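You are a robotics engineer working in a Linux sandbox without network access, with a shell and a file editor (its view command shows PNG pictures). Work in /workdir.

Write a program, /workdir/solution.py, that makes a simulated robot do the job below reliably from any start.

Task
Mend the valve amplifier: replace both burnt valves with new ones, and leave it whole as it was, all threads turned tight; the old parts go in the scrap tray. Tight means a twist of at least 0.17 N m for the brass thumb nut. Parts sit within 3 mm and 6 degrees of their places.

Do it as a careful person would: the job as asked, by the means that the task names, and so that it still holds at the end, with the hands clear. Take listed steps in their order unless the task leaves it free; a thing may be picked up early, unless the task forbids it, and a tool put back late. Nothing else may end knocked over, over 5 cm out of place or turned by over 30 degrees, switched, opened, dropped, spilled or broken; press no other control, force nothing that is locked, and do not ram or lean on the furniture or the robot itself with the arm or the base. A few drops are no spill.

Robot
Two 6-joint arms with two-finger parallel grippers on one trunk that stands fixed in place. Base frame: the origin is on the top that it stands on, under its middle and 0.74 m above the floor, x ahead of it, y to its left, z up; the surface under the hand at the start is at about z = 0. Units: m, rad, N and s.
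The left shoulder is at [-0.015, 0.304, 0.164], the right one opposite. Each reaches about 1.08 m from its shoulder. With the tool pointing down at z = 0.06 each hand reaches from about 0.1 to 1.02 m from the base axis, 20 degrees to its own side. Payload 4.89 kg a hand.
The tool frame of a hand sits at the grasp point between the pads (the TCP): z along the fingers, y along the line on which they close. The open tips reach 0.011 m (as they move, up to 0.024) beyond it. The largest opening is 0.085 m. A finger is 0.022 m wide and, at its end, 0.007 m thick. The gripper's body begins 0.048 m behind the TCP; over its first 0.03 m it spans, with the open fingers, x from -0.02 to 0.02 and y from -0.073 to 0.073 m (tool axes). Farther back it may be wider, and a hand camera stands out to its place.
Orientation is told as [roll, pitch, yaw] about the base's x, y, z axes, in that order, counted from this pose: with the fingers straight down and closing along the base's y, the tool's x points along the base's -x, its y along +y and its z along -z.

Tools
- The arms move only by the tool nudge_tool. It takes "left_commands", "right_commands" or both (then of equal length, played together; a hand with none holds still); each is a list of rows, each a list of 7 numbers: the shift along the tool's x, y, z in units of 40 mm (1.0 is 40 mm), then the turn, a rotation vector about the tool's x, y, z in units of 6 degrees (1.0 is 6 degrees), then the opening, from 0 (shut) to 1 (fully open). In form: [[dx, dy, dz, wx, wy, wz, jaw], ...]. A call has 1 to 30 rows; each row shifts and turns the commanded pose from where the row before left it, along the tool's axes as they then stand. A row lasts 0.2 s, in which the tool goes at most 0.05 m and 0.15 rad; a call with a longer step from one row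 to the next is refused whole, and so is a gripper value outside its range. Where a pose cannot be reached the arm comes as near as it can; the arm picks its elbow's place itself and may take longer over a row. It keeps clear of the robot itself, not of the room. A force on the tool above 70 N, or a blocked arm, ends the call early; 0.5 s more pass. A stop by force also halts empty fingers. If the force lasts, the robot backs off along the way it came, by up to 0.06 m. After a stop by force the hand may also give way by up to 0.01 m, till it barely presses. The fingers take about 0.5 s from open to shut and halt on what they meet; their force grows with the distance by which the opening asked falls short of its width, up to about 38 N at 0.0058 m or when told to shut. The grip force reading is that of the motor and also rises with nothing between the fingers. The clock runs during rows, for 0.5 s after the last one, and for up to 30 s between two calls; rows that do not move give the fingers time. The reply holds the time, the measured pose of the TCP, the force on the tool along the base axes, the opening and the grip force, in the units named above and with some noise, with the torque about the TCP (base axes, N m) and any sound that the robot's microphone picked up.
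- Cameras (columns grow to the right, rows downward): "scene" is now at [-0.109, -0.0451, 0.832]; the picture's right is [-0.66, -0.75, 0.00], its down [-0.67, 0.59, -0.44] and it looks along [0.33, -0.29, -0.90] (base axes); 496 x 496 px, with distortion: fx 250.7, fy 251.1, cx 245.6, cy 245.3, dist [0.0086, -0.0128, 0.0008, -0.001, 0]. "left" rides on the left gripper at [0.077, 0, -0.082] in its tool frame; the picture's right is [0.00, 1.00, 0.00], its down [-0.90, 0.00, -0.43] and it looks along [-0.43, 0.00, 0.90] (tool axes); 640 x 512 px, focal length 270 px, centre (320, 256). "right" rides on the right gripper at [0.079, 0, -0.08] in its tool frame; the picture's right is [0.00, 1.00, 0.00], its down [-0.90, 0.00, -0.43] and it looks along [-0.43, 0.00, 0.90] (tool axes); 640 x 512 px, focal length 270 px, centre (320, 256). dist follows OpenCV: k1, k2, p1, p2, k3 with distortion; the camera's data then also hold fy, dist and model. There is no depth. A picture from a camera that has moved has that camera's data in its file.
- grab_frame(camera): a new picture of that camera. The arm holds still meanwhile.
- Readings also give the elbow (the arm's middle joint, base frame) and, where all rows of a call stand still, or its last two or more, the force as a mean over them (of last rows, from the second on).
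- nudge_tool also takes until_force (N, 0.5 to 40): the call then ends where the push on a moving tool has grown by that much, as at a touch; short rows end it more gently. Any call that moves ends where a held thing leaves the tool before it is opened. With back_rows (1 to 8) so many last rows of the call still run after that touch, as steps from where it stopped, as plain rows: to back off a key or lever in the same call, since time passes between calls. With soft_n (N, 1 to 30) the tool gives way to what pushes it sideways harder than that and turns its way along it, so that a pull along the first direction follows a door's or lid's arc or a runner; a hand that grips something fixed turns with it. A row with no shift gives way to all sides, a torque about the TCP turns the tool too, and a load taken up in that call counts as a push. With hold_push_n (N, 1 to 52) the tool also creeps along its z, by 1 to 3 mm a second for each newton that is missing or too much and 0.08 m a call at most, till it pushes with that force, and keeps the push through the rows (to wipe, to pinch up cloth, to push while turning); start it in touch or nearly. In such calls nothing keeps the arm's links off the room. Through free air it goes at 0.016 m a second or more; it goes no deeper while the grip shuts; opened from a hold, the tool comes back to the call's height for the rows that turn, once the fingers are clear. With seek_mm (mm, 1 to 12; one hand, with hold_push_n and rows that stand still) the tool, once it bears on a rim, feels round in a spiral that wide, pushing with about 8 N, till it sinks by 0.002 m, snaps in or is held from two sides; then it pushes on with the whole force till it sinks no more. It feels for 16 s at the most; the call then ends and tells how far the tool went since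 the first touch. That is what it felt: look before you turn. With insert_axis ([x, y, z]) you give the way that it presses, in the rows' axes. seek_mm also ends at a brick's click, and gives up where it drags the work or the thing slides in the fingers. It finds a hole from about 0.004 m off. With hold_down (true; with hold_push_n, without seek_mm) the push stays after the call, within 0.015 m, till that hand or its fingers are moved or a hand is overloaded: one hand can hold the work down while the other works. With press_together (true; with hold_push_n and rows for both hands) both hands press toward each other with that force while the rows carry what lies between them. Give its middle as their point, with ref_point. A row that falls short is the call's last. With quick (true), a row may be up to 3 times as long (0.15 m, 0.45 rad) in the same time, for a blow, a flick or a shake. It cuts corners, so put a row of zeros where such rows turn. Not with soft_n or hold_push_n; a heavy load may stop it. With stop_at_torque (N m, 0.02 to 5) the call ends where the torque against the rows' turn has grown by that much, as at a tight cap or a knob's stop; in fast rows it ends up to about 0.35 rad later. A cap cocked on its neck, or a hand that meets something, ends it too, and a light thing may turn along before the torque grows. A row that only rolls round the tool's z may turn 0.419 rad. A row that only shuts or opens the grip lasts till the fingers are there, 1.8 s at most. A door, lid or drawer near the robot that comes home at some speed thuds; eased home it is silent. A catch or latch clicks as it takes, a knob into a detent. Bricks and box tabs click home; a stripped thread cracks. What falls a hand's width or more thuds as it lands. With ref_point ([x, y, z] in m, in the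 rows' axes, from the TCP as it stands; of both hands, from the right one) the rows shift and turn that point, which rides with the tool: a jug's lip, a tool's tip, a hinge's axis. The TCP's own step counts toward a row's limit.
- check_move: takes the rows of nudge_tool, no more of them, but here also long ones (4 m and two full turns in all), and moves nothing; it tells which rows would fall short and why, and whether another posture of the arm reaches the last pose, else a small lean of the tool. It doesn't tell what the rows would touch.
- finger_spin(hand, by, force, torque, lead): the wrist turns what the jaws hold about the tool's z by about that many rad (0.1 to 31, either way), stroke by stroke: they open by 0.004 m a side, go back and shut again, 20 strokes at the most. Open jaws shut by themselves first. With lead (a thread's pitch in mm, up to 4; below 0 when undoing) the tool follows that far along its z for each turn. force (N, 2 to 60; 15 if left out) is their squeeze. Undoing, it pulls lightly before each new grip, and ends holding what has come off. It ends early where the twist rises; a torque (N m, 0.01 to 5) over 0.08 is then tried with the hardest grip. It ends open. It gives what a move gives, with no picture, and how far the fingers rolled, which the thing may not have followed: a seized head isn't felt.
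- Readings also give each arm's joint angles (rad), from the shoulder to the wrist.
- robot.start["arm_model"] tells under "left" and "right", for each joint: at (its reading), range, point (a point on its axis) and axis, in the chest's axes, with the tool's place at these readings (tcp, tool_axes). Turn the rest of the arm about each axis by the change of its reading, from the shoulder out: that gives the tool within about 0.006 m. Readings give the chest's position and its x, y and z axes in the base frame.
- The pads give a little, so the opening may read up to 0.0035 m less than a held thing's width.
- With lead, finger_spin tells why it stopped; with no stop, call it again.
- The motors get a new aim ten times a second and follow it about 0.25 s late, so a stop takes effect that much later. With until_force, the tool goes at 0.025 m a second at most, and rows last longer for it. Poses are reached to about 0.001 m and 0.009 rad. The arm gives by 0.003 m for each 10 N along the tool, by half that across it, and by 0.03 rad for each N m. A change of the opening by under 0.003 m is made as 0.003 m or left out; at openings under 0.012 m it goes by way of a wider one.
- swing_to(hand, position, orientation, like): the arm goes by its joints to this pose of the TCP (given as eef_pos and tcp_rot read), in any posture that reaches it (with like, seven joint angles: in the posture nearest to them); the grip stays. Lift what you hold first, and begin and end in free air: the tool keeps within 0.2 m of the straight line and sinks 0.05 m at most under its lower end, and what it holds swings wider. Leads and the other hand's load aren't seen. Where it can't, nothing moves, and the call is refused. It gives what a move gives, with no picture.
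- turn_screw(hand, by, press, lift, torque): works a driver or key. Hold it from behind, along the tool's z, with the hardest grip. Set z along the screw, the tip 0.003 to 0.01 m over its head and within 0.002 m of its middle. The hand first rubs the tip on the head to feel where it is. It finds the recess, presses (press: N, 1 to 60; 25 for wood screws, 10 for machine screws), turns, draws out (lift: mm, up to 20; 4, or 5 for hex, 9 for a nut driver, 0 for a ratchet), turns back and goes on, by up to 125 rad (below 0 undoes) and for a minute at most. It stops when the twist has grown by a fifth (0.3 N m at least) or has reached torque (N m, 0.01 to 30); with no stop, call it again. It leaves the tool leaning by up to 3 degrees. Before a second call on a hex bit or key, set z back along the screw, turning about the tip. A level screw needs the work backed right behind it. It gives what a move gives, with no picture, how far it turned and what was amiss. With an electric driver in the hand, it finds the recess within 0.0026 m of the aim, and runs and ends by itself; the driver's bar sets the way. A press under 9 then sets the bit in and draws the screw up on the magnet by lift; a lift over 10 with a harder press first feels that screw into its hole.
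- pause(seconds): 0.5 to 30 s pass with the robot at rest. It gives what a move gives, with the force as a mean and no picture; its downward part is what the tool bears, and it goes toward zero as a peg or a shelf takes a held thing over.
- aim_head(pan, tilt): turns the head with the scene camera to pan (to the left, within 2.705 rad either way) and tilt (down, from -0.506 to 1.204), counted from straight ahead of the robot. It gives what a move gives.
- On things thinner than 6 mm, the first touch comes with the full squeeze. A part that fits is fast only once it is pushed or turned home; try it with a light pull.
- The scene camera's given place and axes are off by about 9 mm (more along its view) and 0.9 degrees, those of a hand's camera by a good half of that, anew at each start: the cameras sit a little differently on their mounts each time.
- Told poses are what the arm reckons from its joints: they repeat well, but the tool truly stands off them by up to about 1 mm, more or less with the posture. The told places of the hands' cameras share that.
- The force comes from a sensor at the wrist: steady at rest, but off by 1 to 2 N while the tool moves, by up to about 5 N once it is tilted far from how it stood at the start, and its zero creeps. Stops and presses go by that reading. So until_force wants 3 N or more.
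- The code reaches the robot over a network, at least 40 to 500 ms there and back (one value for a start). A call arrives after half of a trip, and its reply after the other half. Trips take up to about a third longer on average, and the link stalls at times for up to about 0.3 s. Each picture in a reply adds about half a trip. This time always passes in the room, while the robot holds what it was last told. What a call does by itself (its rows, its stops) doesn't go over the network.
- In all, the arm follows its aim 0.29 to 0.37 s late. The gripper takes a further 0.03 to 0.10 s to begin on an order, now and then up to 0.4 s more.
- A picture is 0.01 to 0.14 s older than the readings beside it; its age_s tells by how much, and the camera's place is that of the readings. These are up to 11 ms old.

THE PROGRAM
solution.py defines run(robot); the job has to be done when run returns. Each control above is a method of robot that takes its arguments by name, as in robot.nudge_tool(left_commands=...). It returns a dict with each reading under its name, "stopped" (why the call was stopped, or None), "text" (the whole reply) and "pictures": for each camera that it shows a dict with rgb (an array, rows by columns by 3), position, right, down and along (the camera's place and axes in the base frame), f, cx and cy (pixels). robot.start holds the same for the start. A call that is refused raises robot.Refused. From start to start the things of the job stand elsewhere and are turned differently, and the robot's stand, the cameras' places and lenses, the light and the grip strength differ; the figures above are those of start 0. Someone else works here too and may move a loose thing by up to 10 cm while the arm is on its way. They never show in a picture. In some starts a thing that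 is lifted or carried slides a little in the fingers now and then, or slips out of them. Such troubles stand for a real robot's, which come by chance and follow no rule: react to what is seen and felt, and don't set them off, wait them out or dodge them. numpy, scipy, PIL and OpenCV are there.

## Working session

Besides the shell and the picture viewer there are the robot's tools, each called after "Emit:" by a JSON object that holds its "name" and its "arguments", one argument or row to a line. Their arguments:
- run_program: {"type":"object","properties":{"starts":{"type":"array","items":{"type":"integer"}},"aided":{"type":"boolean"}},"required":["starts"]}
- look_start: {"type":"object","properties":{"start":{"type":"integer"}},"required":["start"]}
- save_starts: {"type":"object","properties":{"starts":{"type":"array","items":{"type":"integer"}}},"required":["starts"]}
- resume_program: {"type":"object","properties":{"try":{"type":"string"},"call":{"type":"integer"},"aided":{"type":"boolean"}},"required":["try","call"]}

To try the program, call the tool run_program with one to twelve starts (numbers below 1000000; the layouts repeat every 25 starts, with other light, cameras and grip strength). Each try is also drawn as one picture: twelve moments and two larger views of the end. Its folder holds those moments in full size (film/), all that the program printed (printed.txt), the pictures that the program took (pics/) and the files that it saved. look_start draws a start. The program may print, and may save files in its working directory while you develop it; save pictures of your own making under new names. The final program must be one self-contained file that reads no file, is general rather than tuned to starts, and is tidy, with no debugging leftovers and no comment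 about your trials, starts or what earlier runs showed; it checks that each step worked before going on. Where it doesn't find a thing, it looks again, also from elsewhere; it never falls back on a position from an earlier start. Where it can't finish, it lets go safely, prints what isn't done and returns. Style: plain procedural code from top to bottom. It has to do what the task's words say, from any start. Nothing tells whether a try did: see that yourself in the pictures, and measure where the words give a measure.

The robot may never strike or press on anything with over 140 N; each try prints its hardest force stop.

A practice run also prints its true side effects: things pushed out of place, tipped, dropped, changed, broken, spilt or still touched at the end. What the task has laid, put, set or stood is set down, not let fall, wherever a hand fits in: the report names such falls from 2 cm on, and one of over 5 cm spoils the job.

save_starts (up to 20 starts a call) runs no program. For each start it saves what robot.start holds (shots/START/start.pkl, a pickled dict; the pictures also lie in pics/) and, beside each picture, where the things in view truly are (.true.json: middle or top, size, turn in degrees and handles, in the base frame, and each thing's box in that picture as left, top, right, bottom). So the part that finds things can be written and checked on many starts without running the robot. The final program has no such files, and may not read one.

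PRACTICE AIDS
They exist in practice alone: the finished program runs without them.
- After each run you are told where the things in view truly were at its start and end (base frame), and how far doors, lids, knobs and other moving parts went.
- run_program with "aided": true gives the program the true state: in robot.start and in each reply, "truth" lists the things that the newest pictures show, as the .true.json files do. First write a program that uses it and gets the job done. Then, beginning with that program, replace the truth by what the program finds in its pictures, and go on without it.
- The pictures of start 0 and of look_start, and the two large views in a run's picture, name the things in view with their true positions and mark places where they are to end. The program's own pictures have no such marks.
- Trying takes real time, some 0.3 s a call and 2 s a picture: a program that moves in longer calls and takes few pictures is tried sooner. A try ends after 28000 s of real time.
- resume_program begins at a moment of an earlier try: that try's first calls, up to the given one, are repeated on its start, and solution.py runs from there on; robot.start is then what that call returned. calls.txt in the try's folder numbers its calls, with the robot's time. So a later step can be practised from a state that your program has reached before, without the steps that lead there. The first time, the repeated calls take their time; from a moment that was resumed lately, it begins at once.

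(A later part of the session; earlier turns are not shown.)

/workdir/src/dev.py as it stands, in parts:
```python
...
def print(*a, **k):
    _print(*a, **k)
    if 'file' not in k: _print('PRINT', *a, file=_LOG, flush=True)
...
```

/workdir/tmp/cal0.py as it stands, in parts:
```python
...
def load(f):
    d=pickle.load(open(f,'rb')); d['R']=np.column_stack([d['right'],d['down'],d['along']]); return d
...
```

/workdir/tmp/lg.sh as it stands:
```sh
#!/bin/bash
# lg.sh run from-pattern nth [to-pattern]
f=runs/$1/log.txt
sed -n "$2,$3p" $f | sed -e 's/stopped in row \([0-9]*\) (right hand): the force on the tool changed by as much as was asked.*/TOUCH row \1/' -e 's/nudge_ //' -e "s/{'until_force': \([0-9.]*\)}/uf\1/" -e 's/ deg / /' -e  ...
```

```bash
cd /workdir && tmp/lg.sh 028_start32 294 375 230 | grep -v "^ fit\|matches"
```

```text
== plug_in ('spare 1', 'valve 2') cpu 34
228 plug_in/fold_left_arm/place_left_arm/travel 18 t=761.9 r p=[0.3001, -0.2988, 0.3604] rpy=[0.0, -0.003, 0.002] F=[0.6, -0.5, 0.0] gap=0.0452 
229 plug_in/fold_left_arm/place_left_arm/swing_left 23 t=767.2 l p=[0.2065, 0.1568, 0.7004] rpy=[0.002, -0.007, -0.595] F=[0.0, -0.7, 0.4] gap=0.0848 
231 plug_in/fetch/take/close_in/approach/hover_at/travel 11 t=772.4 r p=[0.2239, -0.3611, 0.0878] rpy=[0.255, 0.541, 1.135] F=[2.8, 0.8, 1.0] gap=0.0721 
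233 plug_in/fetch/take/close_in/approach/look PICTURE v035
234 plug_in/fetch/take/close_in/reach_in/slide 1 t=775.2 r p=[0.2206, -0.3598, 0.0827] rpy=[0.256, 0.534, 1.159] F=[2.6, 1.0, 1.4] gap=0.0721 
235 plug_in/fetch/take/close_in/reach_in/slide 12 uf6 t=778.3 r p=[0.1959, -0.3802, 0.0336] rpy=[0.257, 0.533, 1.159] F=[2.4, 0.6, 0.9] gap=0.0721 
236 plug_in/fetch/take/set_jaws 1 t=780.2 r p=[0.196, -0.3801, 0.0338] rpy=[0.257, 0.533, 1.159] F=[2.2, 0.2, 1.2] gap=0.0348 
237 plug_in/fetch/take/rise/slide 7 t=782.4 r p=[0.1958, -0.3798, 0.0545] rpy=[0.257, 0.533, 1.159] F=[3.2, 1.5, 0.5] gap=0.0348 
238 plug_in/fetch/take/rise/slide 4 t=783.9 r p=[0.1958, -0.3799, 0.0938] rpy=[0.257, 0.533, 1.159] F=[3.3, 1.1, -0.5] gap=0.0348 
240 plug_in/fetch/set_aside/carry/travel 12 t=787.6 r p=[0.3607, -0.3614, 0.0736] rpy=[0.003, 0.552, -0.26] F=[2.4, 0.2, 0.9] gap=0.0348 
242 plug_in/fetch/set_aside/look PICTURE v036
243 plug_in/fetch/set_aside/lower/rise/slide 7 uf6 t=791.3 r p=[0.36, -0.3617, 0.0439] rpy=[0.003, 0.552, -0.258] F=[2.7, 0.4, 3.1] gap=0.0 TOUCH row 7
PRINT plug_in: the spare 1 has slipped out of the fingers
== RECOVER
244 recover/recover/rise/slide 5 t=793.0 r p=[0.3601, -0.3617, 0.0932] rpy=[0.002, 0.552, -0.258] F=[1.7, 0.0, 0.9] gap=0.0 
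246 recover/recover/find_fallen/views_around_thing/views_of/travel 7 t=795.2 r p=[0.3795, -0.3569, 0.2152] rpy=[0.002, 0.004, 0.195] F=[0.8, -0.5, 0.7] gap=0.0 
248 recover/recover/find_fallen/views_around_thing/views_of/look PICTURE v037
250 plug_in/fetch/take/close_in/approach/hover_at/travel 18 t=803.8 r p=[0.3317, -0.3242, 0.0919] rpy=[0.0, 0.002, 2.358] F=[1.3, 0.3, 0.8] gap=0.0432 
252 plug_in/fetch/take/close_in/approach/look PICTURE v038
253 plug_in/fetch/take/close_in/reach_in/slide 1 t=807.0 r p=[0.3302, -0.3247, 0.0862] rpy=[0.0, 0.002, 2.358] F=[0.7, 0.1, 2.0] gap=0.0432 
254 plug_in/fetch/take/close_in/reach_in/slide 13 uf6 t=810.3 r p=[0.3312, -0.3248, 0.0267] rpy=[0.0, 0.0, 2.367] F=[0.8, -0.4, 1.4] gap=0.0432 
255 plug_in/fetch/take/set_jaws 1 t=811.4 r p=[0.3312, -0.3247, 0.0269] rpy=[0.0, 0.002, 2.367] F=[0.4, 0.1, 1.8] gap=0.0308 
256 plug_in/fetch/take/rise/slide 7 t=813.5 r p=[0.3307, -0.3247, 0.0466] rpy=[0.0, 0.0, 2.367] F=[1.5, 0.8, 0.5] gap=0.0308 
257 plug_in/fetch/take/rise/slide 4 t=815.0 r p=[0.3301, -0.3247, 0.0864] rpy=[0.0, 0.0, 2.367] F=[0.6, 0.2, 0.8] gap=0.0308 
259 plug_in/fetch/set_aside/carry/travel 20 t=820.3 r p=[0.3111, -0.3522, 0.0669] rpy=[-0.005, -0.004, 0.002] F=[0.8, -0.3, 1.2] gap=0.0308 
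261 plug_in/fetch/set_aside/look PICTURE v039
262 plug_in/fetch/set_aside/lower/rise/slide 8 uf6 t=824.0 r p=[0.3114, -0.3521, 0.031] rpy=[-0.004, -0.004, 0.004] F=[0.9, 0.2, 0.8] gap=0.0308 
263 plug_in/fetch/set_aside/lower/rise/slide 18 uf4 t=825.9 r p=[0.3113, -0.352, 0.0269] rpy=[-0.005, -0.004, 0.004] F=[0.5, -0.4, 1.7] gap=0.0308 TOUCH row 7
264 plug_in/fetch/set_aside/release/set_jaws 1 t=827.0 r p=[0.3113, -0.352, 0.0269] rpy=[-0.003, -0.003, -0.005] F=[0.4, -0.2, 1.3] gap=0.0444 
265 plug_in/fetch/set_aside/release/slide 6 t=828.9 r p=[0.3106, -0.3519, 0.0915] rpy=[-0.005, -0.003, -0.005] F=[1.2, 0.4, 1.0] gap=0.0448 
267 plug_in/fetch/take/close_in/approach/hover_at/travel 2 t=830.1 r p=[0.3386, -0.352, 0.0918] rpy=[0.0, 0.15, 0.005] F=[0.6, 0.2, 1.3] gap=0.0396 
269 plug_in/fetch/take/close_in/approach/look PICTURE v040
270 plug_in/fetch/take/close_in/reach_in/slide 1 t=833.3 r p=[0.341, -0.3517, 0.0865] rpy=[0.003, 0.157, -0.004] F=[0.6, 0.5, 1.2] gap=0.0396 
271 plug_in/fetch/take/close_in/reach_in/slide 12 uf6 t=836.4 r p=[0.3327, -0.3523, 0.0268] rpy=[0.0, 0.15, -0.003] F=[0.8, 0.6, 1.8] gap=0.0396 
272 plug_in/fetch/take/set_jaws 1 t=837.9 r p=[0.3327, -0.3523, 0.0269] rpy=[0.0, 0.15, -0.005] F=[1.1, 0.7, 2.0] gap=0.0272 
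273 plug_in/fetch/take/rise/slide 7 t=840.0 r p=[0.3324, -0.3522, 0.0466] rpy=[0.0, 0.15, -0.003] F=[1.3, 0.1, 0.6] gap=0.0272 
274 plug_in/fetch/take/rise/slide 4 t=841.5 r p=[0.332, -0.352, 0.0869] rpy=[0.002, 0.15, -0.003] F=[1.3, 0.4, 0.6] gap=0.0272 
276 plug_in/bring_left_arm/place_left_arm/travel 10 t=844.2 r p=[0.2997, -0.3001, 0.3602] rpy=[0.0, 0.002, -0.002] F=[-0.3, 0.4, 0.8] gap=0.0272 
277 plug_in/bring_left_arm/place_left_arm/swing_left 26 t=850.1 l p=[0.2865, 0.0374, 0.3604] rpy=[1.569, 0.002, -2.573] F=[-0.5, -2.4, -1.7] gap=0.05 
278 plug_in/hand_over/slide_left 1 t=851.0 l p=[0.2872, 0.0374, 0.3604] rpy=[1.568, 0.0, -2.573] F=[-1.0, -2.1, -1.7] gap=0.05 
280 plug_in/hand_over/carry/travel 23 t=856.4 r p=[0.3046, -0.0673, 0.3692] rpy=[-0.632, 0.086, -2.63] F=[-0.1, -0.6, 1.0] gap=0.0272 
```

Emit:
{"name": "run_program", "arguments": {
  "starts": [38,27,28,29,30,35],
  "aided": true
}}

```text
start 38: the program ran to its end; ended at 1600 s after 498 calls; force stops 0; side effects: none; picture: runs/029_start38/film.png
truly, at the start (base frame, m): valve amplifier middle [0.274, -0.357, 0.086], turned -68.0 degrees; valve cage middle [0.248, -0.368, 0.117], turned -68.0 degrees; valve middle [0.369, -0.622, 0.015], turned 113.0 degrees; valve middle [0.116, -0.606, 0.015], turned -147.0 degrees; brass thumb nut middle [0.218, -0.296, 0.165], turned -68.0 degrees; brass thumb nut middle [0.277, -0.44, 0.165], turned -68.0 degrees; scrap tray top [0.159, -0.083, 0.004], turned -82.0 degrees; amplifier leaflet middle [0.535, -0.325, 0.233], turned -90.0 degrees; tape machine knob middle [0.371, 0.035, 0.009], turned -90.0 degrees; empty gold reel middle [0.418, 0.148, 0.013], turned -90.0 degrees
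truly, at the end (base frame, m): valve amplifier middle [0.276, -0.359, 0.086], turned -67.0 degrees; valve cage middle [0.251, -0.369, 0.117], turned -67.0 degrees; brass thumb nut middle [0.22, -0.298, 0.165], turned -64.0 degrees; brass thumb nut middle [0.281, -0.441, 0.165], turned 147.0 degrees; burnt valve middle [0.183, -0.074, 0.019], turned -8.0 degrees; burnt valve middle [0.123, -0.097, 0.019], turned -48.0 degrees; scrap tray top [0.159, -0.083, 0.004], turned -82.0 degrees; amplifier leaflet middle [0.535, -0.325, 0.233], turned -90.0 degrees; scrap tray middle [0.159, -0.083, 0.016], turned -82.0 degrees
The amplifier is mended.

start 27: the program ran to its end; ended at 1529 s after 441 calls; force stops 0; side effects: none; picture: runs/029_start27/film.png
truly, at the start (base frame, m): valve amplifier middle [0.228, -0.656, 0.086], turned -52.0 degrees; valve cage middle [0.206, -0.673, 0.117], turned -52.0 degrees; valve middle [0.185, -0.892, 0.015], turned 159.0 degrees; valve middle [0.206, -0.673, 0.099], turned -52.0 degrees; valve middle [0.396, -0.874, 0.015], turned 90.0 degrees; brass thumb nut middle [0.158, -0.612, 0.165], turned -52.0 degrees; brass thumb nut middle [0.255, -0.734, 0.165], turned -52.0 degrees; burnt valve middle [0.179, -0.639, 0.099], turned -52.0 degrees; burnt valve middle [0.234, -0.708, 0.099], turned -52.0 degrees; scrap tray top [0.308, -0.366, 0.004], turned -97.0 degrees; tape machine leaflet middle [0.598, 0.11, 0.218], turned -90.0 degrees; valve holder middle [0.283, -0.893, 0.011], turned -89.0 degrees; white mini plug middle [0.271, -0.995, 0.006], turned 90.0 degrees; white mini plug middle [0.271, -1.035, 0.006], turned 90.0 degrees; blue mini plug middle [0.271, -1.075, 0.006], turned 90.0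 degrees; blue mini plug middle [0.271, -1.115, 0.006], turned 90.0 degrees
truly, at the end (base frame, m): valve amplifier middle [0.228, -0.656, 0.086], turned -52.0 degrees; valve cage middle [0.206, -0.672, 0.117], turned -52.0 degrees; valve middle [0.179, -0.638, 0.099], turned 128.0 degrees; valve middle [0.206, -0.673, 0.099], turned -52.0 degrees; valve middle [0.233, -0.707, 0.099], turned -142.0 degrees; brass thumb nut middle [0.158, -0.612, 0.165], turned -3.0 degrees; brass thumb nut middle [0.254, -0.734, 0.165], turned -45.0 degrees; burnt valve middle [0.345, -0.362, 0.019], turned 15.0 degrees; burnt valve middle [0.294, -0.373, 0.019], turned -179.0 degrees; scrap tray top [0.308, -0.366, 0.004], turned -97.0 degrees; scrap tray middle [0.308, -0.366, 0.016], turned -97.0 degrees; tape machine knob middle [0.371, -0.265, 0.009], turned -90.0 degrees; reel platter middle [0.311, -0.235, 0.006], turned -90.0 degrees; tape machine knob middle [0.251, -0.235, 0.009], turned -90.0 degrees; reel nut middle [0.311, -0.165, 0.007], turned -90.0 degrees; roller cap middle [0.196, -0.22, 0.006], turned -90.0 degrees
tighten_nut: the nut 0 has slipped out of the fingers
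The amplifier is mended.

start 28: the program ran to its end; ended at 1785 s after 576 calls; force stops 1, the hardest at 70 N; side effects: none; picture: runs/029_start28/film.png
truly, at the start (base frame, m): valve amplifier middle [0.218, -0.141, 0.086], turned -86.0 degrees; valve cage middle [0.19, -0.142, 0.117], turned -86.0 degrees; valve middle [0.347, -0.324, 0.015], turned 63.0 degrees; valve middle [0.168, -0.304, 0.015], turned -143.0 degrees; brass thumb nut middle [0.185, -0.065, 0.165], turned -86.0 degrees; brass thumb nut middle [0.195, -0.22, 0.165], turned -86.0 degrees; scrap tray top [0.292, 0.073, 0.004], turned -79.0 degrees; amplifier leaflet middle [0.585, -0.175, 0.233], turned -90.0 degrees; valve holder middle [0.296, -0.43, 0.011], turned -90.0 degrees
truly, at the end (base frame, m): valve amplifier middle [0.216, -0.141, 0.086], turned -86.0 degrees; valve cage middle [0.188, -0.143, 0.117], turned -86.0 degrees; valve middle [0.186, -0.099, 0.099], turned -86.0 degrees; brass thumb nut middle [0.183, -0.065, 0.165], turned -129.0 degrees; brass thumb nut middle [0.193, -0.221, 0.165], turned 104.0 degrees; burnt valve middle [0.338, 0.077, 0.019], turned -147.0 degrees; burnt valve middle [0.276, 0.057, 0.019], turned -19.0 degrees; scrap tray top [0.293, 0.073, 0.004], turned -79.0 degrees; amplifier leaflet middle [0.585, -0.175, 0.233], turned -90.0 degrees
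plug_in: the valve does not snap into its socket
plug_in: the valve does not snap into its socket
The amplifier is mended.

start 29: the program ran to its end; ended at 1606 s after 440 calls; force stops 0; side effects: none; picture: runs/029_start29/film.png
truly, at the start (base frame, m): valve amplifier middle [0.235, -0.183, 0.086], turned -87.0 degrees; valve cage middle [0.208, -0.184, 0.117], turned -87.0 degrees; valve middle [0.42, -0.34, 0.015], turned -109.0 degrees; valve middle [0.418, -0.277, 0.015], turned -127.0 degrees; brass thumb nut middle [0.204, -0.106, 0.165], turned -87.0 degrees; brass thumb nut middle [0.211, -0.262, 0.165], turned -87.0 degrees; scrap tray top [0.176, 0.046, 0.004], turned -95.0 degrees; amplifier leaflet middle [0.585, -0.175, 0.233], turned -90.0 degrees; valve holder middle [0.296, -0.43, 0.011], turned -90.0 degrees
truly, at the end (base frame, m): valve amplifier middle [0.235, -0.183, 0.086], turned -87.0 degrees; valve cage middle [0.206, -0.185, 0.117], turned -87.0 degrees; valve middle [0.209, -0.229, 0.099], turned -87.0 degrees; valve middle [0.205, -0.141, 0.099], turned -87.0 degrees; brass thumb nut middle [0.203, -0.107, 0.165], turned 150.0 degrees; brass thumb nut middle [0.211, -0.262, 0.165], turned 109.0 degrees; burnt valve middle [0.227, 0.037, 0.019], turned -18.0 degrees; burnt valve middle [0.165, 0.037, 0.019], turned -34.0 degrees; scrap tray top [0.176, 0.045, 0.004], turned -95.0 degrees; amplifier leaflet middle [0.585, -0.175, 0.233], turned -90.0 degrees
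refit: the cage has slipped out of the fingers
The amplifier is mended.

start 30: the program ran to its end; ended at 667 s after 221 calls; force stops 0; side effects: none; picture: runs/029_start30/film.png
truly, at the start (base frame, m): valve amplifier middle [0.256, -0.613, 0.086], turned -48.0 degrees; valve cage middle [0.236, -0.631, 0.117], turned -48.0 degrees; valve middle [0.405, -0.847, 0.015], turned 169.0 degrees; valve middle [0.236, -0.631, 0.099], turned -48.0 degrees; valve middle [0.278, -0.916, 0.015], turned -116.0 degrees; brass thumb nut middle [0.184, -0.573, 0.165], turned -48.0 degrees; brass thumb nut middle [0.287, -0.69, 0.165], turned -48.0 degrees; burnt valve middle [0.206, -0.598, 0.099], turned -48.0 degrees; burnt valve middle [0.265, -0.664, 0.099], turned -48.0 degrees; scrap tray top [0.281, -0.325, 0.004], turned -83.0 degrees; amplifier leaflet middle [0.585, -0.575, 0.233], turned -90.0 degrees; scrap tray middle [0.281, -0.325, 0.016], turned -83.0 degrees; tape machine leaflet middle [0.648, 0.16, 0.218], turned -90.0 degrees; tape machine knob middle [0.421, -0.215, 0.009], turned -90.0 degrees; reel platter middle [0.361, -0.185, 0.006], turned -90.0 degrees
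truly, at the end (base frame, m): valve amplifier middle [0.256, -0.613, 0.086], turned -49.0 degrees; valve cage middle [0.235, -0.631, 0.117], turned -49.0 degrees; valve middle [0.405, -0.847, 0.015], turned 169.0 degrees; valve middle [0.235, -0.631, 0.099], turned -49.0 degrees; brass thumb nut middle [0.35, -0.513, 0.007], turned -73.0 degrees; brass thumb nut middle [0.3, -0.563, 0.102], turned 25.0 degrees; burnt valve middle [0.206, -0.598, 0.099], turned -49.0 degrees; burnt valve middle [0.264, -0.664, 0.099], turned -49.0 degrees; scrap tray top [0.281, -0.325, 0.004], turned -83.0 degrees; scrap tray middle [0.281, -0.325, 0.016], turned -83.0 degrees; amplifier leaflet middle [0.585, -0.575, 0.233], turned -90.0 degrees; tape machine knob middle [0.421, -0.215, 0.009], turned -90.0 degrees; valve holder middle [0.296, -0.83, 0.011], turned -90.0 degrees; reel platter middle [0.361, -0.185, 0.006], turned -90.0 degrees; tape machine knob middle [0.301, -0.185, 0.009], turned -90.0 degrees; roller cap middle [0.246, -0.17, 0.006], turned -90.0 degrees
undo_nut: a move through the air fell short (stopped in row 14 (right hand): the held thing left the tool; the commanded pose is now the measured one)
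undo_nut: the jaws did not close on the nut 1
undo_nut: the jaws did not close on the nut 1
undo_nut: the jaws did not close on the nut 1
undo_nut: the jaws did not close on the nut 1
undo_nut: the jaws did not close on the nut 1
Stopped: undo_nut failed again and again. Not done: open amplifier, swap valves, close amplifier, slide amplifier back, draw hand back

start 35: the program ran to its end; ended at 105 s after 235 calls; force stops 0; side effects: none; picture: runs/029_start35/film.png
truly, at the start (base frame, m): valve amplifier middle [0.235, -0.207, 0.086], turned -97.0 degrees; valve cage middle [0.208, -0.204, 0.117], turned -97.0 degrees; valve middle [0.343, -0.397, 0.015], turned 168.0 degrees; valve middle [0.426, -0.303, 0.015], turned 30.0 degrees; brass thumb nut middle [0.217, -0.126, 0.165], turned -97.0 degrees; brass thumb nut middle [0.198, -0.281, 0.165], turned -97.0 degrees; scrap tray top [0.388, 0.057, 0.004], turned -54.0 degrees; amplifier leaflet middle [0.585, -0.175, 0.233], turned -90.0 degrees; scrap tray middle [0.388, 0.057, 0.016], turned -54.0 degrees
truly, at the end (base frame, m): valve amplifier middle [0.235, -0.207, 0.086], turned -97.0 degrees; valve cage middle [0.208, -0.204, 0.117], turned -97.0 degrees; valve middle [0.343, -0.397, 0.015], turned 168.0 degrees; valve middle [0.426, -0.303, 0.015], turned 30.0 degrees; brass thumb nut middle [0.217, -0.126, 0.165], turned -97.0 degrees; brass thumb nut middle [0.198, -0.281, 0.165], turned -97.0 degrees; scrap tray top [0.388, 0.057, 0.004], turned -54.0 degrees
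find_amplifier: the amplifier is not to be found
find_amplifier: the amplifier is not to be found
find_amplifier: the amplifier is not to be found
find_amplifier: the amplifier is not to be found
find_amplifier: the amplifier is not to be found
find_amplifier: the amplifier is not to be found
Stopped: find_amplifier failed again and again. Not done: get ready, open amplifier, swap valves, close amplifier, slide amplifier back, draw hand back
```

```bash
cd /workdir; sed -n 1,50p runs/029_start35/log.txt | cut -c1-200
```

```text
== fold_left_arm () cpu 0
1 fold_left_arm/place_left_arm/swing_left nudge_ 18  t=4.5 l p=[0.2071, 0.1562, 0.7] rpy=[0.0, -0.001, 0.0] F=[0.1, -0.5, -0.6] gap=0.0851  
== find_amplifier () cpu 0
2 find_amplifier/views_around aim_he 0 {'pan': -0.4, 'tilt': 1.05} t=5.8 r p=[0.4362, -0.6437, 0.5414] rpy=[0.0, 0.002, 0.0] F=[-0.3, 0.2, -0.4] gap=0.0851  
3 find_amplifier/views_around PICTURE v001
4 find_amplifier/calibrate/travel/robot_agrees CHECK right hand would fall short: row 1, 2, 3, 4, 5, 6, 7, 8, 9, 10, 11, 12, 13, 14, 15, 16 (row 1: joint 1 at its end (1 is at the shoulder); short by 
5 find_amplifier/calibrate/travel/robot_agrees CHECK right hand would fall short: row 1, 2, 3, 4, 5, 6, 7, 8, 9, 10, 11, 12, 13, 14, 15, 16, 17, 18 (row 1: joint 1 at its end (1 is at the shoulder); s
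6 find_amplifier/calibrate/travel/robot_agrees CHECK right hand would fall short: row 1, 2, 3, 4, 5, 6, 7, 8, 9, 10, 11, 12, 13, 14, 15, 16, 17, 18, 19, 20 (row 1: joint 1 at its end (1 is at the shou
7 find_amplifier/calibrate/travel/robot_agrees CHECK right hand would fall short: row 1, 2, 3, 4, 5, 6, 7, 8, 9, 10, 11, 12, 13, 14, 15, 16, 17 (row 1: joint 1 at its end (1 is at the shoulder); short
8 find_amplifier/calibrate/travel/robot_agrees CHECK right hand would fall short: row 1, 2, 3, 4, 5, 6, 7, 8, 9, 10, 11, 12, 13, 14, 15, 16, 17, 18 (row 1: joint 1 at its end (1 is at the shoulder); s
9 find_amplifier/calibrate/travel/robot_agrees CHECK right hand would fall short: row 1, 2, 3, 4, 5, 6, 7, 8, 9, 10, 11, 12, 13, 14, 15, 16, 17, 18, 19, 20 (row 1: joint 1 at its end (1 is at the shou
10 find_amplifier/calibrate/travel/robot_agrees CHECK right hand would fall short: row 1, 2, 3, 4, 5, 6, 7, 8, 9, 10, 11, 12, 13, 14, 15, 16 (row 1: joint 1 at its end (1 is at the shoulder); short by
11 find_amplifier/calibrate/travel/robot_agrees CHECK right hand would fall short: row 1, 2, 3, 4, 5, 6, 7, 8, 9, 10, 11, 12, 13, 14, 15, 16, 17 (row 1: joint 1 at its end (1 is at the shoulder); shor
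12 find_amplifier/calibrate/travel/robot_agrees CHECK right hand would fall short: row 1, 2, 3, 4, 5, 6, 7, 8, 9, 10, 11, 12, 13, 14, 15, 16, 17 (row 1: joint 1 at its end (1 is at the shoulder); shor
     fit find_amplifier/calibrate share 0.00 n 0 moved mm [0. 0. 0.] deg [0. 0. 0.] at [ 0.2248 -0.2112  0.    ] -95.8
13 find_amplifier/look nudge_ 2  t=10.1 r p=[0.4362, -0.6437, 0.5414] rpy=[0.0, 0.002, 0.0] F=[0.0, 0.1, -0.3] gap=0.0851  
14 find_amplifier/look PICTURE v002
15 find_amplifier/views_around aim_he 0 {'pan': -0.4, 'tilt': 1.05} t=11.6 r p=[0.4362, -0.6437, 0.5414] rpy=[0.0, 0.002, 0.0] F=[0.1, -0.1, -0.1] gap=0.0851  
16 find_amplifier/views_around PICTURE v003
17 find_amplifier/calibrate/travel/robot_agrees CHECK right hand would fall short: row 1, 2, 3, 4, 5, 6, 7, 8, 9, 10, 11, 12, 13, 14, 15, 16 (row 1: joint 1 at its end (1 is at the shoulder); short by
18 find_amplifier/calibrate/travel/robot_agrees CHECK right hand would fall short: row 1, 2, 3, 4, 5, 6, 7, 8, 9, 10, 11, 12, 13, 14, 15, 16, 17, 18 (row 1: joint 1 at its end (1 is at the shoulder); 
19 find_amplifier/calibrate/travel/robot_agrees CHECK right hand would fall short: row 1, 2, 3, 4, 5, 6, 7, 8, 9, 10, 11, 12, 13, 14, 15, 16, 17, 18, 19, 20 (row 1: joint 1 at its end (1 is at the sho
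20 find_amplifier/calibrate/travel/robot_agrees CHECK right hand would fall short: row 1, 2, 3, 4, 5, 6, 7, 8, 9, 10, 11, 12, 13, 14, 15, 16, 17 (row 1: joint 1 at its end (1 is at the shoulder); shor
21 find_amplifier/calibrate/travel/robot_agrees CHECK right hand would fall short: row 1, 2, 3, 4, 5, 6, 7, 8, 9, 10, 11, 12, 13, 14, 15, 16, 17, 18 (row 1: joint 1 at its end (1 is at the shoulder); 
22 find_amplifier/calibrate/travel/robot_agrees CHECK right hand would fall short: row 1, 2, 3, 4, 5, 6, 7, 8, 9, 10, 11, 12, 13, 14, 15, 16, 17, 18, 19, 20 (row 1: joint 1 at its end (1 is at the sho
23 find_amplifier/calibrate/travel/robot_agrees CHECK right hand would fall short: row 1, 2, 3, 4, 5, 6, 7, 8, 9, 10, 11, 12, 13, 14, 15, 16 (row 1: joint 1 at its end (1 is at the shoulder); short by
24 find_amplifier/calibrate/travel/robot_agrees CHECK right hand would fall short: row 1, 2, 3, 4, 5, 6, 7, 8, 9, 10, 11, 12, 13, 14, 15, 16, 17 (row 1: joint 1 at its end (1 is at the shoulder); shor
25 find_amplifier/calibrate/travel/robot_agrees CHECK right hand would fall short: row 1, 2, 3, 4, 5, 6, 7, 8, 9, 10, 11, 12, 13, 14, 15, 16, 17 (row 1: joint 1 at its end (1 is at the shoulder); shor
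     fit find_amplifier/calibrate share 0.00 n 0 moved mm [0. 0. 0.] deg [0. 0. 0.] at [ 0.2248 -0.2112  0.    ] -95.8
26 find_amplifier/look nudge_ 2  t=15.7 r p=[0.4362, -0.6437, 0.5414] rpy=[0.0, 0.002, 0.0] F=[0.2, 0.3, 0.0] gap=0.0851  
27 find_amplifier/look PICTURE v004
28 find_amplifier/views_around aim_he 0 {'pan': -0.4, 'tilt': 1.05} t=17.2 r p=[0.4362, -0.6437, 0.5414] rpy=[0.0, 0.002, 0.0] F=[0.1, -0.2, -0.1] gap=0.0851  
29 find_amplifier/views_around PICTURE v005
30 find_amplifier/calibrate/travel/robot_agrees CHECK right hand would fall short: row 1, 2, 3, 4, 5, 6, 7, 8, 9, 10, 11, 12, 13, 14, 15, 16 (row 1: joint 1 at its end (1 is at the shoulder); short by
31 find_amplifier/calibrate/travel/robot_agrees CHECK right hand would fall short: row 1, 2, 3, 4, 5, 6, 7, 8, 9, 10, 11, 12, 13, 14, 15, 16, 17, 18 (row 1: joint 1 at its end (1 is at the shoulder); 
32 find_amplifier/calibrate/travel/robot_agrees CHECK right hand would fall short: row 1, 2, 3, 4, 5, 6, 7, 8, 9, 10, 11, 12, 13, 14, 15, 16, 17, 18, 19, 20 (row 1: joint 1 at its end (1 is at the sho
33 find_amplifier/calibrate/travel/robot_agrees CHECK right hand would fall short: row 1, 2, 3, 4, 5, 6, 7, 8, 9, 10, 11, 12, 13, 14, 15, 16, 17 (row 1: joint 1 at its end (1 is at the shoulder); shor
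34 find_amplifier/calibrate/travel/robot_agrees CHECK right hand would fall short: row 1, 2, 3, 4, 5, 6, 7, 8, 9, 10, 11, 12, 13, 14, 15, 16, 17, 18 (row 1: joint 1 at its end (1 is at the shoulder); 
35 find_amplifier/calibrate/travel/robot_agrees CHECK right hand would fall short: row 1, 2, 3, 4, 5, 6, 7, 8, 9, 10, 11, 12, 13, 14, 15, 16, 17, 18, 19, 20 (row 1: joint 1 at its end (1 is at the sho
36 find_amplifier/calibrate/travel/robot_agrees CHECK right hand would fall short: row 1, 2, 3, 4, 5, 6, 7, 8, 9, 10, 11, 12, 13, 14, 15, 16 (row 1: joint 1 at its end (1 is at the shoulder); short by
37 find_amplifier/calibrate/travel/robot_agrees CHECK right hand would fall short: row 1, 2, 3, 4, 5, 6, 7, 8, 9, 10, 11, 12, 13, 14, 15, 16, 17 (row 1: joint 1 at its end (1 is at the shoulder); shor
38 find_amplifier/calibrate/travel/robot_agrees CHECK right hand would fall short: row 1, 2, 3, 4, 5, 6, 7, 8, 9, 10, 11, 12, 13, 14, 15, 16, 17 (row 1: joint 1 at its end (1 is at the shoulder); shor
     fit find_amplifier/calibrate share 0.00 n 0 moved mm [0. 0. 0.] deg [0. 0. 0.] at [ 0.2248 -0.2112  0.    ] -95.8
39 find_amplifier/look nudge_ 2  t=21.2 r p=[0.4362, -0.6437, 0.5414] rpy=[0.0, 0.002, 0.0] F=[0.4, -0.1, 0.4] gap=0.0851  
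40 find_amplifier/look PICTURE v006
PRINT find_amplifier: the amplifier is not to be found
== RECOVER
41 find_amplifier/views_around aim_he 0 {'pan': -0.4, 'tilt': 1.05} t=22.8 r p=[0.4362, -0.6437, 0.5414] rpy=[0.0, 0.002, 0.0] F=[0.1, -0.3, 0.0] gap=0.0851  
42 find_amplifier/views_around PICTURE v007
43 find_amplifier/calibrate/travel/robot_agrees CHECK right hand would fall short: row 1, 2, 3, 4, 5, 6, 7, 8, 9, 10, 11, 12, 13, 14, 15, 16 (row 1: joint 1 at its end (1 is at the shoulder); short by
```

```bash
cd /workdir && grep -n "==\|PRINT\|ODD" runs/029_start28/log.txt | cut -c1-160;  grep -n "==\|PRINT\|ODD" runs/029_start30/log.txt | cut -c1-160
```

```text
1:== fold_left_arm () cpu 0
3:== find_amplifier () cpu 0
28:== find_tray () cpu 2
51:== clear_way_to_spares () cpu 7
83:== undo_nut ('nut 0',) cpu 24
105:== undo_nut ('nut 1',) cpu 26
128:== set_aside ('cage', 0.13) cpu 27
149:== set_aside ('bar', 0.05) cpu 30
169:== find_missing_spares () cpu 31
170:== burnt_valves () cpu 31
177:== scrap ('valve 0',) cpu 32
205:== scrap ('valve 2',) cpu 33
232:== plug_in ('spare 0', 'valve 0') cpu 35
293:== plug_in ('spare 1', 'valve 2') cpu 38
464:PRINT plug_in: the valve does not snap into its socket
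465:== RECOVER
562:PRINT plug_in: the valve does not snap into its socket
563:== RECOVER
604:== fold_left_arm () cpu 56
607:== refit ('bar', 0.06, 0.029) cpu 56
637:== refit ('cage', 0.13, 0.0165) cpu 57
665:== tighten_nut ('nut 0',) cpu 59
705:== tighten_nut ('nut 1',) cpu 61
750:PRINT The amplifier is mended.
1:== fold_left_arm () cpu 0
3:== find_amplifier () cpu 0
31:== find_tray () cpu 2
53:== clear_way_to_spares () cpu 6
85:== undo_nut ('nut 0',) cpu 17
107:== undo_nut ('nut 1',) cpu 18
122:PRINT undo_nut: a move through the air fell short (stopped in row 14 (right hand): the held thing left the tool; the commanded pose is now the measured one)
123:== RECOVER
305:PRINT undo_nut: the jaws did not close on the nut 1
306:== RECOVER
334:PRINT undo_nut: the jaws did not close on the nut 1
335:== RECOVER
363:PRINT undo_nut: the jaws did not close on the nut 1
364:== RECOVER
392:PRINT undo_nut: the jaws did not close on the nut 1
393:== RECOVER
421:PRINT undo_nut: the jaws did not close on the nut 1
422:PRINT Stopped: undo_nut failed again and again. Not done: open amplifier, swap valves, close amplifier, slide amplifier back, draw hand back
```

```bash
cd /workdir && sed -n 6p runs/029_start35/log.txt | cut -c150-400; python3 - <<'E'
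import pickle,glob,numpy as np
d=pickle.load(open('runs/029_start35/v002_right.pkl','rb')); print(d['read']['right_joint angles'], d['read']['right_elbow'], d['read']['left_joint angles'])
for s in range(25):
    st=pickle.load(open(f'shots/{s}/start.pkl','rb')); print(s,st['right_joint angles'],st['right_eef_pos'],st['left_joint angles'],st['left_eef_pos'])
print([ (j['range']) for j in st['arm_model']['right']['joints']] if 'joints' in st['arm_model']['right'] else st['arm_model']['right'])
E
```

```text
oint 1 at its end (1 is at the shoulder); short by 0.013 m and 0.0 rad; another posture of the arm reach
[2.916, -0.848, 0.0, 0.319, -0.529, 1.569, 2.918] [0.369, -0.4979, 0.4449] [0.602, 0.0, 0.0, 0.452, 0.452, 1.571, 0.604]
0 [-0.047, -0.688, 0.0, 1.812, 1.133, 1.571, -0.045] [0.2521, -0.2949, 0.4206] [0.572, 0.464, 0.0, 0.962, 1.426, 1.571, 0.572] [0.5579, -0.0598, 0.3583]
1 [-1.545, 0.038, 0.0, 1.431, 1.468, 1.571, -1.545] [0.2075, -0.9222, 0.3866] [0.576, 0.232, 0.0, 1.138, 1.37, 1.571, 0.576] [0.4747, -0.0091, 0.4136]
2 [-1.545, -0.229, 0.0, 1.522, 1.295, 1.571, -1.545] [0.2042, -0.7975, 0.4433] [0.653, 0.344, 0.0, 0.946, 1.288, 1.571, 0.653] [0.4704, -0.0626, 0.431]
3 [-0.11, -0.752, 0.0, 1.899, 1.147, 1.574, -0.11] [0.2408, -0.306, 0.3938] [0.644, 0.319, 0.0, 1.019, 1.34, 1.571, 0.644] [0.4713, -0.0564, 0.4157]
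4 [-0.211, -0.532, 0.0, 1.719, 1.189, 1.571, -0.208] [0.3313, -0.3407, 0.4353] [0.641, 0.318, 0.0, 1.014, 1.332, 1.571, 0.641] [0.4717, -0.0538, 0.4188]
5 [-1.262, 0.108, 0.0, 1.388, 1.494, 1.569, -1.262] [0.3516, -0.89, 0.3741] [0.75, 0.225, 0.0, 1.019, 1.246, 1.571, 0.749] [0.3835, -0.0635, 0.462]
6 [0.009, -0.065, 0.0, 1.41, 1.346, 1.571, 0.009] [0.5132, -0.282, 0.4333] [0.611, 0.283, 0.0, 1.04, 1.326, 1.573, 0.611] [0.4741, -0.0334, 0.4271]
7 [-0.099, -0.705, 0.0, 1.785, 1.079, 1.569, -0.098] [0.2428, -0.3033, 0.4302] [0.761, 0.204, 0.0, 1.18, 1.386, 1.571, 0.761] [0.3818, -0.0712, 0.4103]
8 [0.009, -0.065, 0.0, 1.41, 1.346, 1.571, 0.009] [0.5134, -0.2819, 0.4337] [0.642, 0.316, 0.0, 1.03, 1.342, 1.571, 0.644] [0.471, -0.0547, 0.4131]
9 [0.25, -0.311, 0.0, 2.023, 1.71, 1.571, 0.25] [0.3736, -0.2017, 0.2717] [0.754, 0.206, 0.0, 1.138, 1.344, 1.571, 0.756] [0.3825, -0.0676, 0.4257]
10 [0.009, -0.066, 0.0, 1.41, 1.346, 1.571, 0.009] [0.5131, -0.2821, 0.4342] [0.599, 0.26, 0.0, 1.096, 1.358, 1.571, 0.599] [0.4739, -0.0251, 0.4157]
11 [-0.159, -0.801, 0.0, 1.944, 1.147, 1.571, -0.159] [0.2315, -0.3116, 0.3805] [0.663, 0.342, 0.0, 0.995, 1.339, 1.571, 0.663] [0.4698, -0.0697, 0.4128]
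12 [-0.632, -0.279, 0.0, 1.522, 1.246, 1.571, -0.635] [0.4257, -0.5212, 0.4571] [0.609, 0.297, 0.0, 0.97, 1.265, 1.569, 0.611] [0.4732, -0.0325, 0.4458]
13 [-0.18, -0.717, 0.0, 1.698, 0.981, 1.571, -0.178] [0.2283, -0.3142, 0.4606] [0.618, 0.272, 0.0, 1.157, 1.429, 1.571, 0.618] [0.4734, -0.0381, 0.3866]
14 [-1.545, 0.023, 0.0, 1.515, 1.538, 1.571, -1.545] [0.2078, -0.9176, 0.3593] [0.627, 0.293, 0.0, 1.063, 1.358, 1.571, 0.627] [0.4727, -0.044, 0.4117]
15 [-0.368, -0.436, 0.0, 1.78, 1.342, 1.571, -0.367] [0.3899, -0.4034, 0.3952] [0.588, 0.241, 0.0, 1.147, 1.388, 1.571, 0.588] [0.4743, -0.0168, 0.4058]
16 [-0.447, -0.466, 0.0, 1.712, 1.246, 1.571, -0.447] [0.3716, -0.4201, 0.4267] [0.675, 0.347, 0.0, 1.045, 1.395, 1.569, 0.675] [0.4686, -0.0787, 0.3913]
17 [-0.428, -0.072, 0.0, 1.386, 1.312, 1.571, -0.426] [0.5238, -0.4837, 0.4451] [0.52, 0.182, 0.0, 1.115, 1.297, 1.571, 0.522] [0.4738, 0.0283, 0.4461]
18 [-0.403, -0.475, 0.0, 1.888, 1.412, 1.571, -0.403] [0.3817, -0.411, 0.3613] [0.607, 0.52, 0.0, 0.85, 1.37, 1.571, 0.609] [0.5542, -0.0865, 0.3692]
19 [-0.325, -0.653, 0.0, 1.923, 1.271, 1.571, -0.326] [0.3077, -0.3617, 0.3757] [0.557, 0.447, 0.0, 0.972, 1.417, 1.571, 0.557] [0.5587, -0.0478, 0.365]
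20 [-0.501, -0.672, 0.0, 1.712, 1.04, 1.571, -0.501] [0.2768, -0.3858, 0.453] [0.756, 0.202, 0.0, 1.157, 1.36, 1.571, 0.756] [0.3824, -0.0674, 0.4208]
21 [-0.094, -0.724, 0.0, 1.847, 1.121, 1.569, -0.091] [0.2432, -0.3022, 0.4099] [0.632, 0.29, 0.0, 1.133, 1.422, 1.571, 0.632] [0.4723, -0.0484, 0.3871]
22 [-0.749, -0.4, 0.0, 1.848, 1.452, 1.571, -0.749] [0.3893, -0.5423, 0.3611] [0.656, 0.354, 0.0, 0.911, 1.265, 1.571, 0.656] [0.4704, -0.0652, 0.4383]
23 [-1.243, 0.002, 0.0, 1.548, 1.548, 1.571, -1.243] [0.346, -0.8428, 0.3556] [0.583, 0.229, 0.0, 1.216, 1.445, 1.571, 0.585] [0.4748, -0.0138, 0.3849]
24 [0.009, -0.065, 0.0, 1.41, 1.346, 1.571, 0.009] [0.5135, -0.2823, 0.4339] [0.604, 0.253, 0.0, 1.164, 1.419, 1.571, 0.6] [0.4733, -0.0279, 0.3931]
{'at': [0.0082, -0.06528, 0.0, 1.40988, 1.34565, 1.5701, 0.0089], 'range': [[-2.96706, 2.96706], [-1.65806, 1.95477], [0.0, 0.0], [0.03491, 2.86234], [-1.15192, 4.76475], [-2.96706, 2.96706], [-3.05433, 3.05433]], 'point': [[0.06, -0.42, 0.0], [0.0589, -0.282, 0.0], [0.0589, -0.282, 0.0], [0.0322, -0.4132, 0.4241], [0.4143, -0.4101, 0.512], [0.4132, -0.2831, 0.512], [0.5133, -0.2822, 0.4121]], 'axis': [[0.0, 0.0, 1.0], [-0.0082, 1.0, 0.0], [0.0, 0.0, 0.0], [-0.0082, 1.0, 0.0], [0.0082, -1.0, 0.0], [-1.0, -0.0082, -0.001], [0.001, 0.0008, -1.0]], 'slides': [False, False, False, False, False, False, False], 'tcp': [0.5134, -0.2821, 0.2701], 'tool_axes': [[-1.0, 0.0006, -0.001], [0.0006, 1.0, 0.0008], [0.001, 0.0008, -1.0]]}
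```

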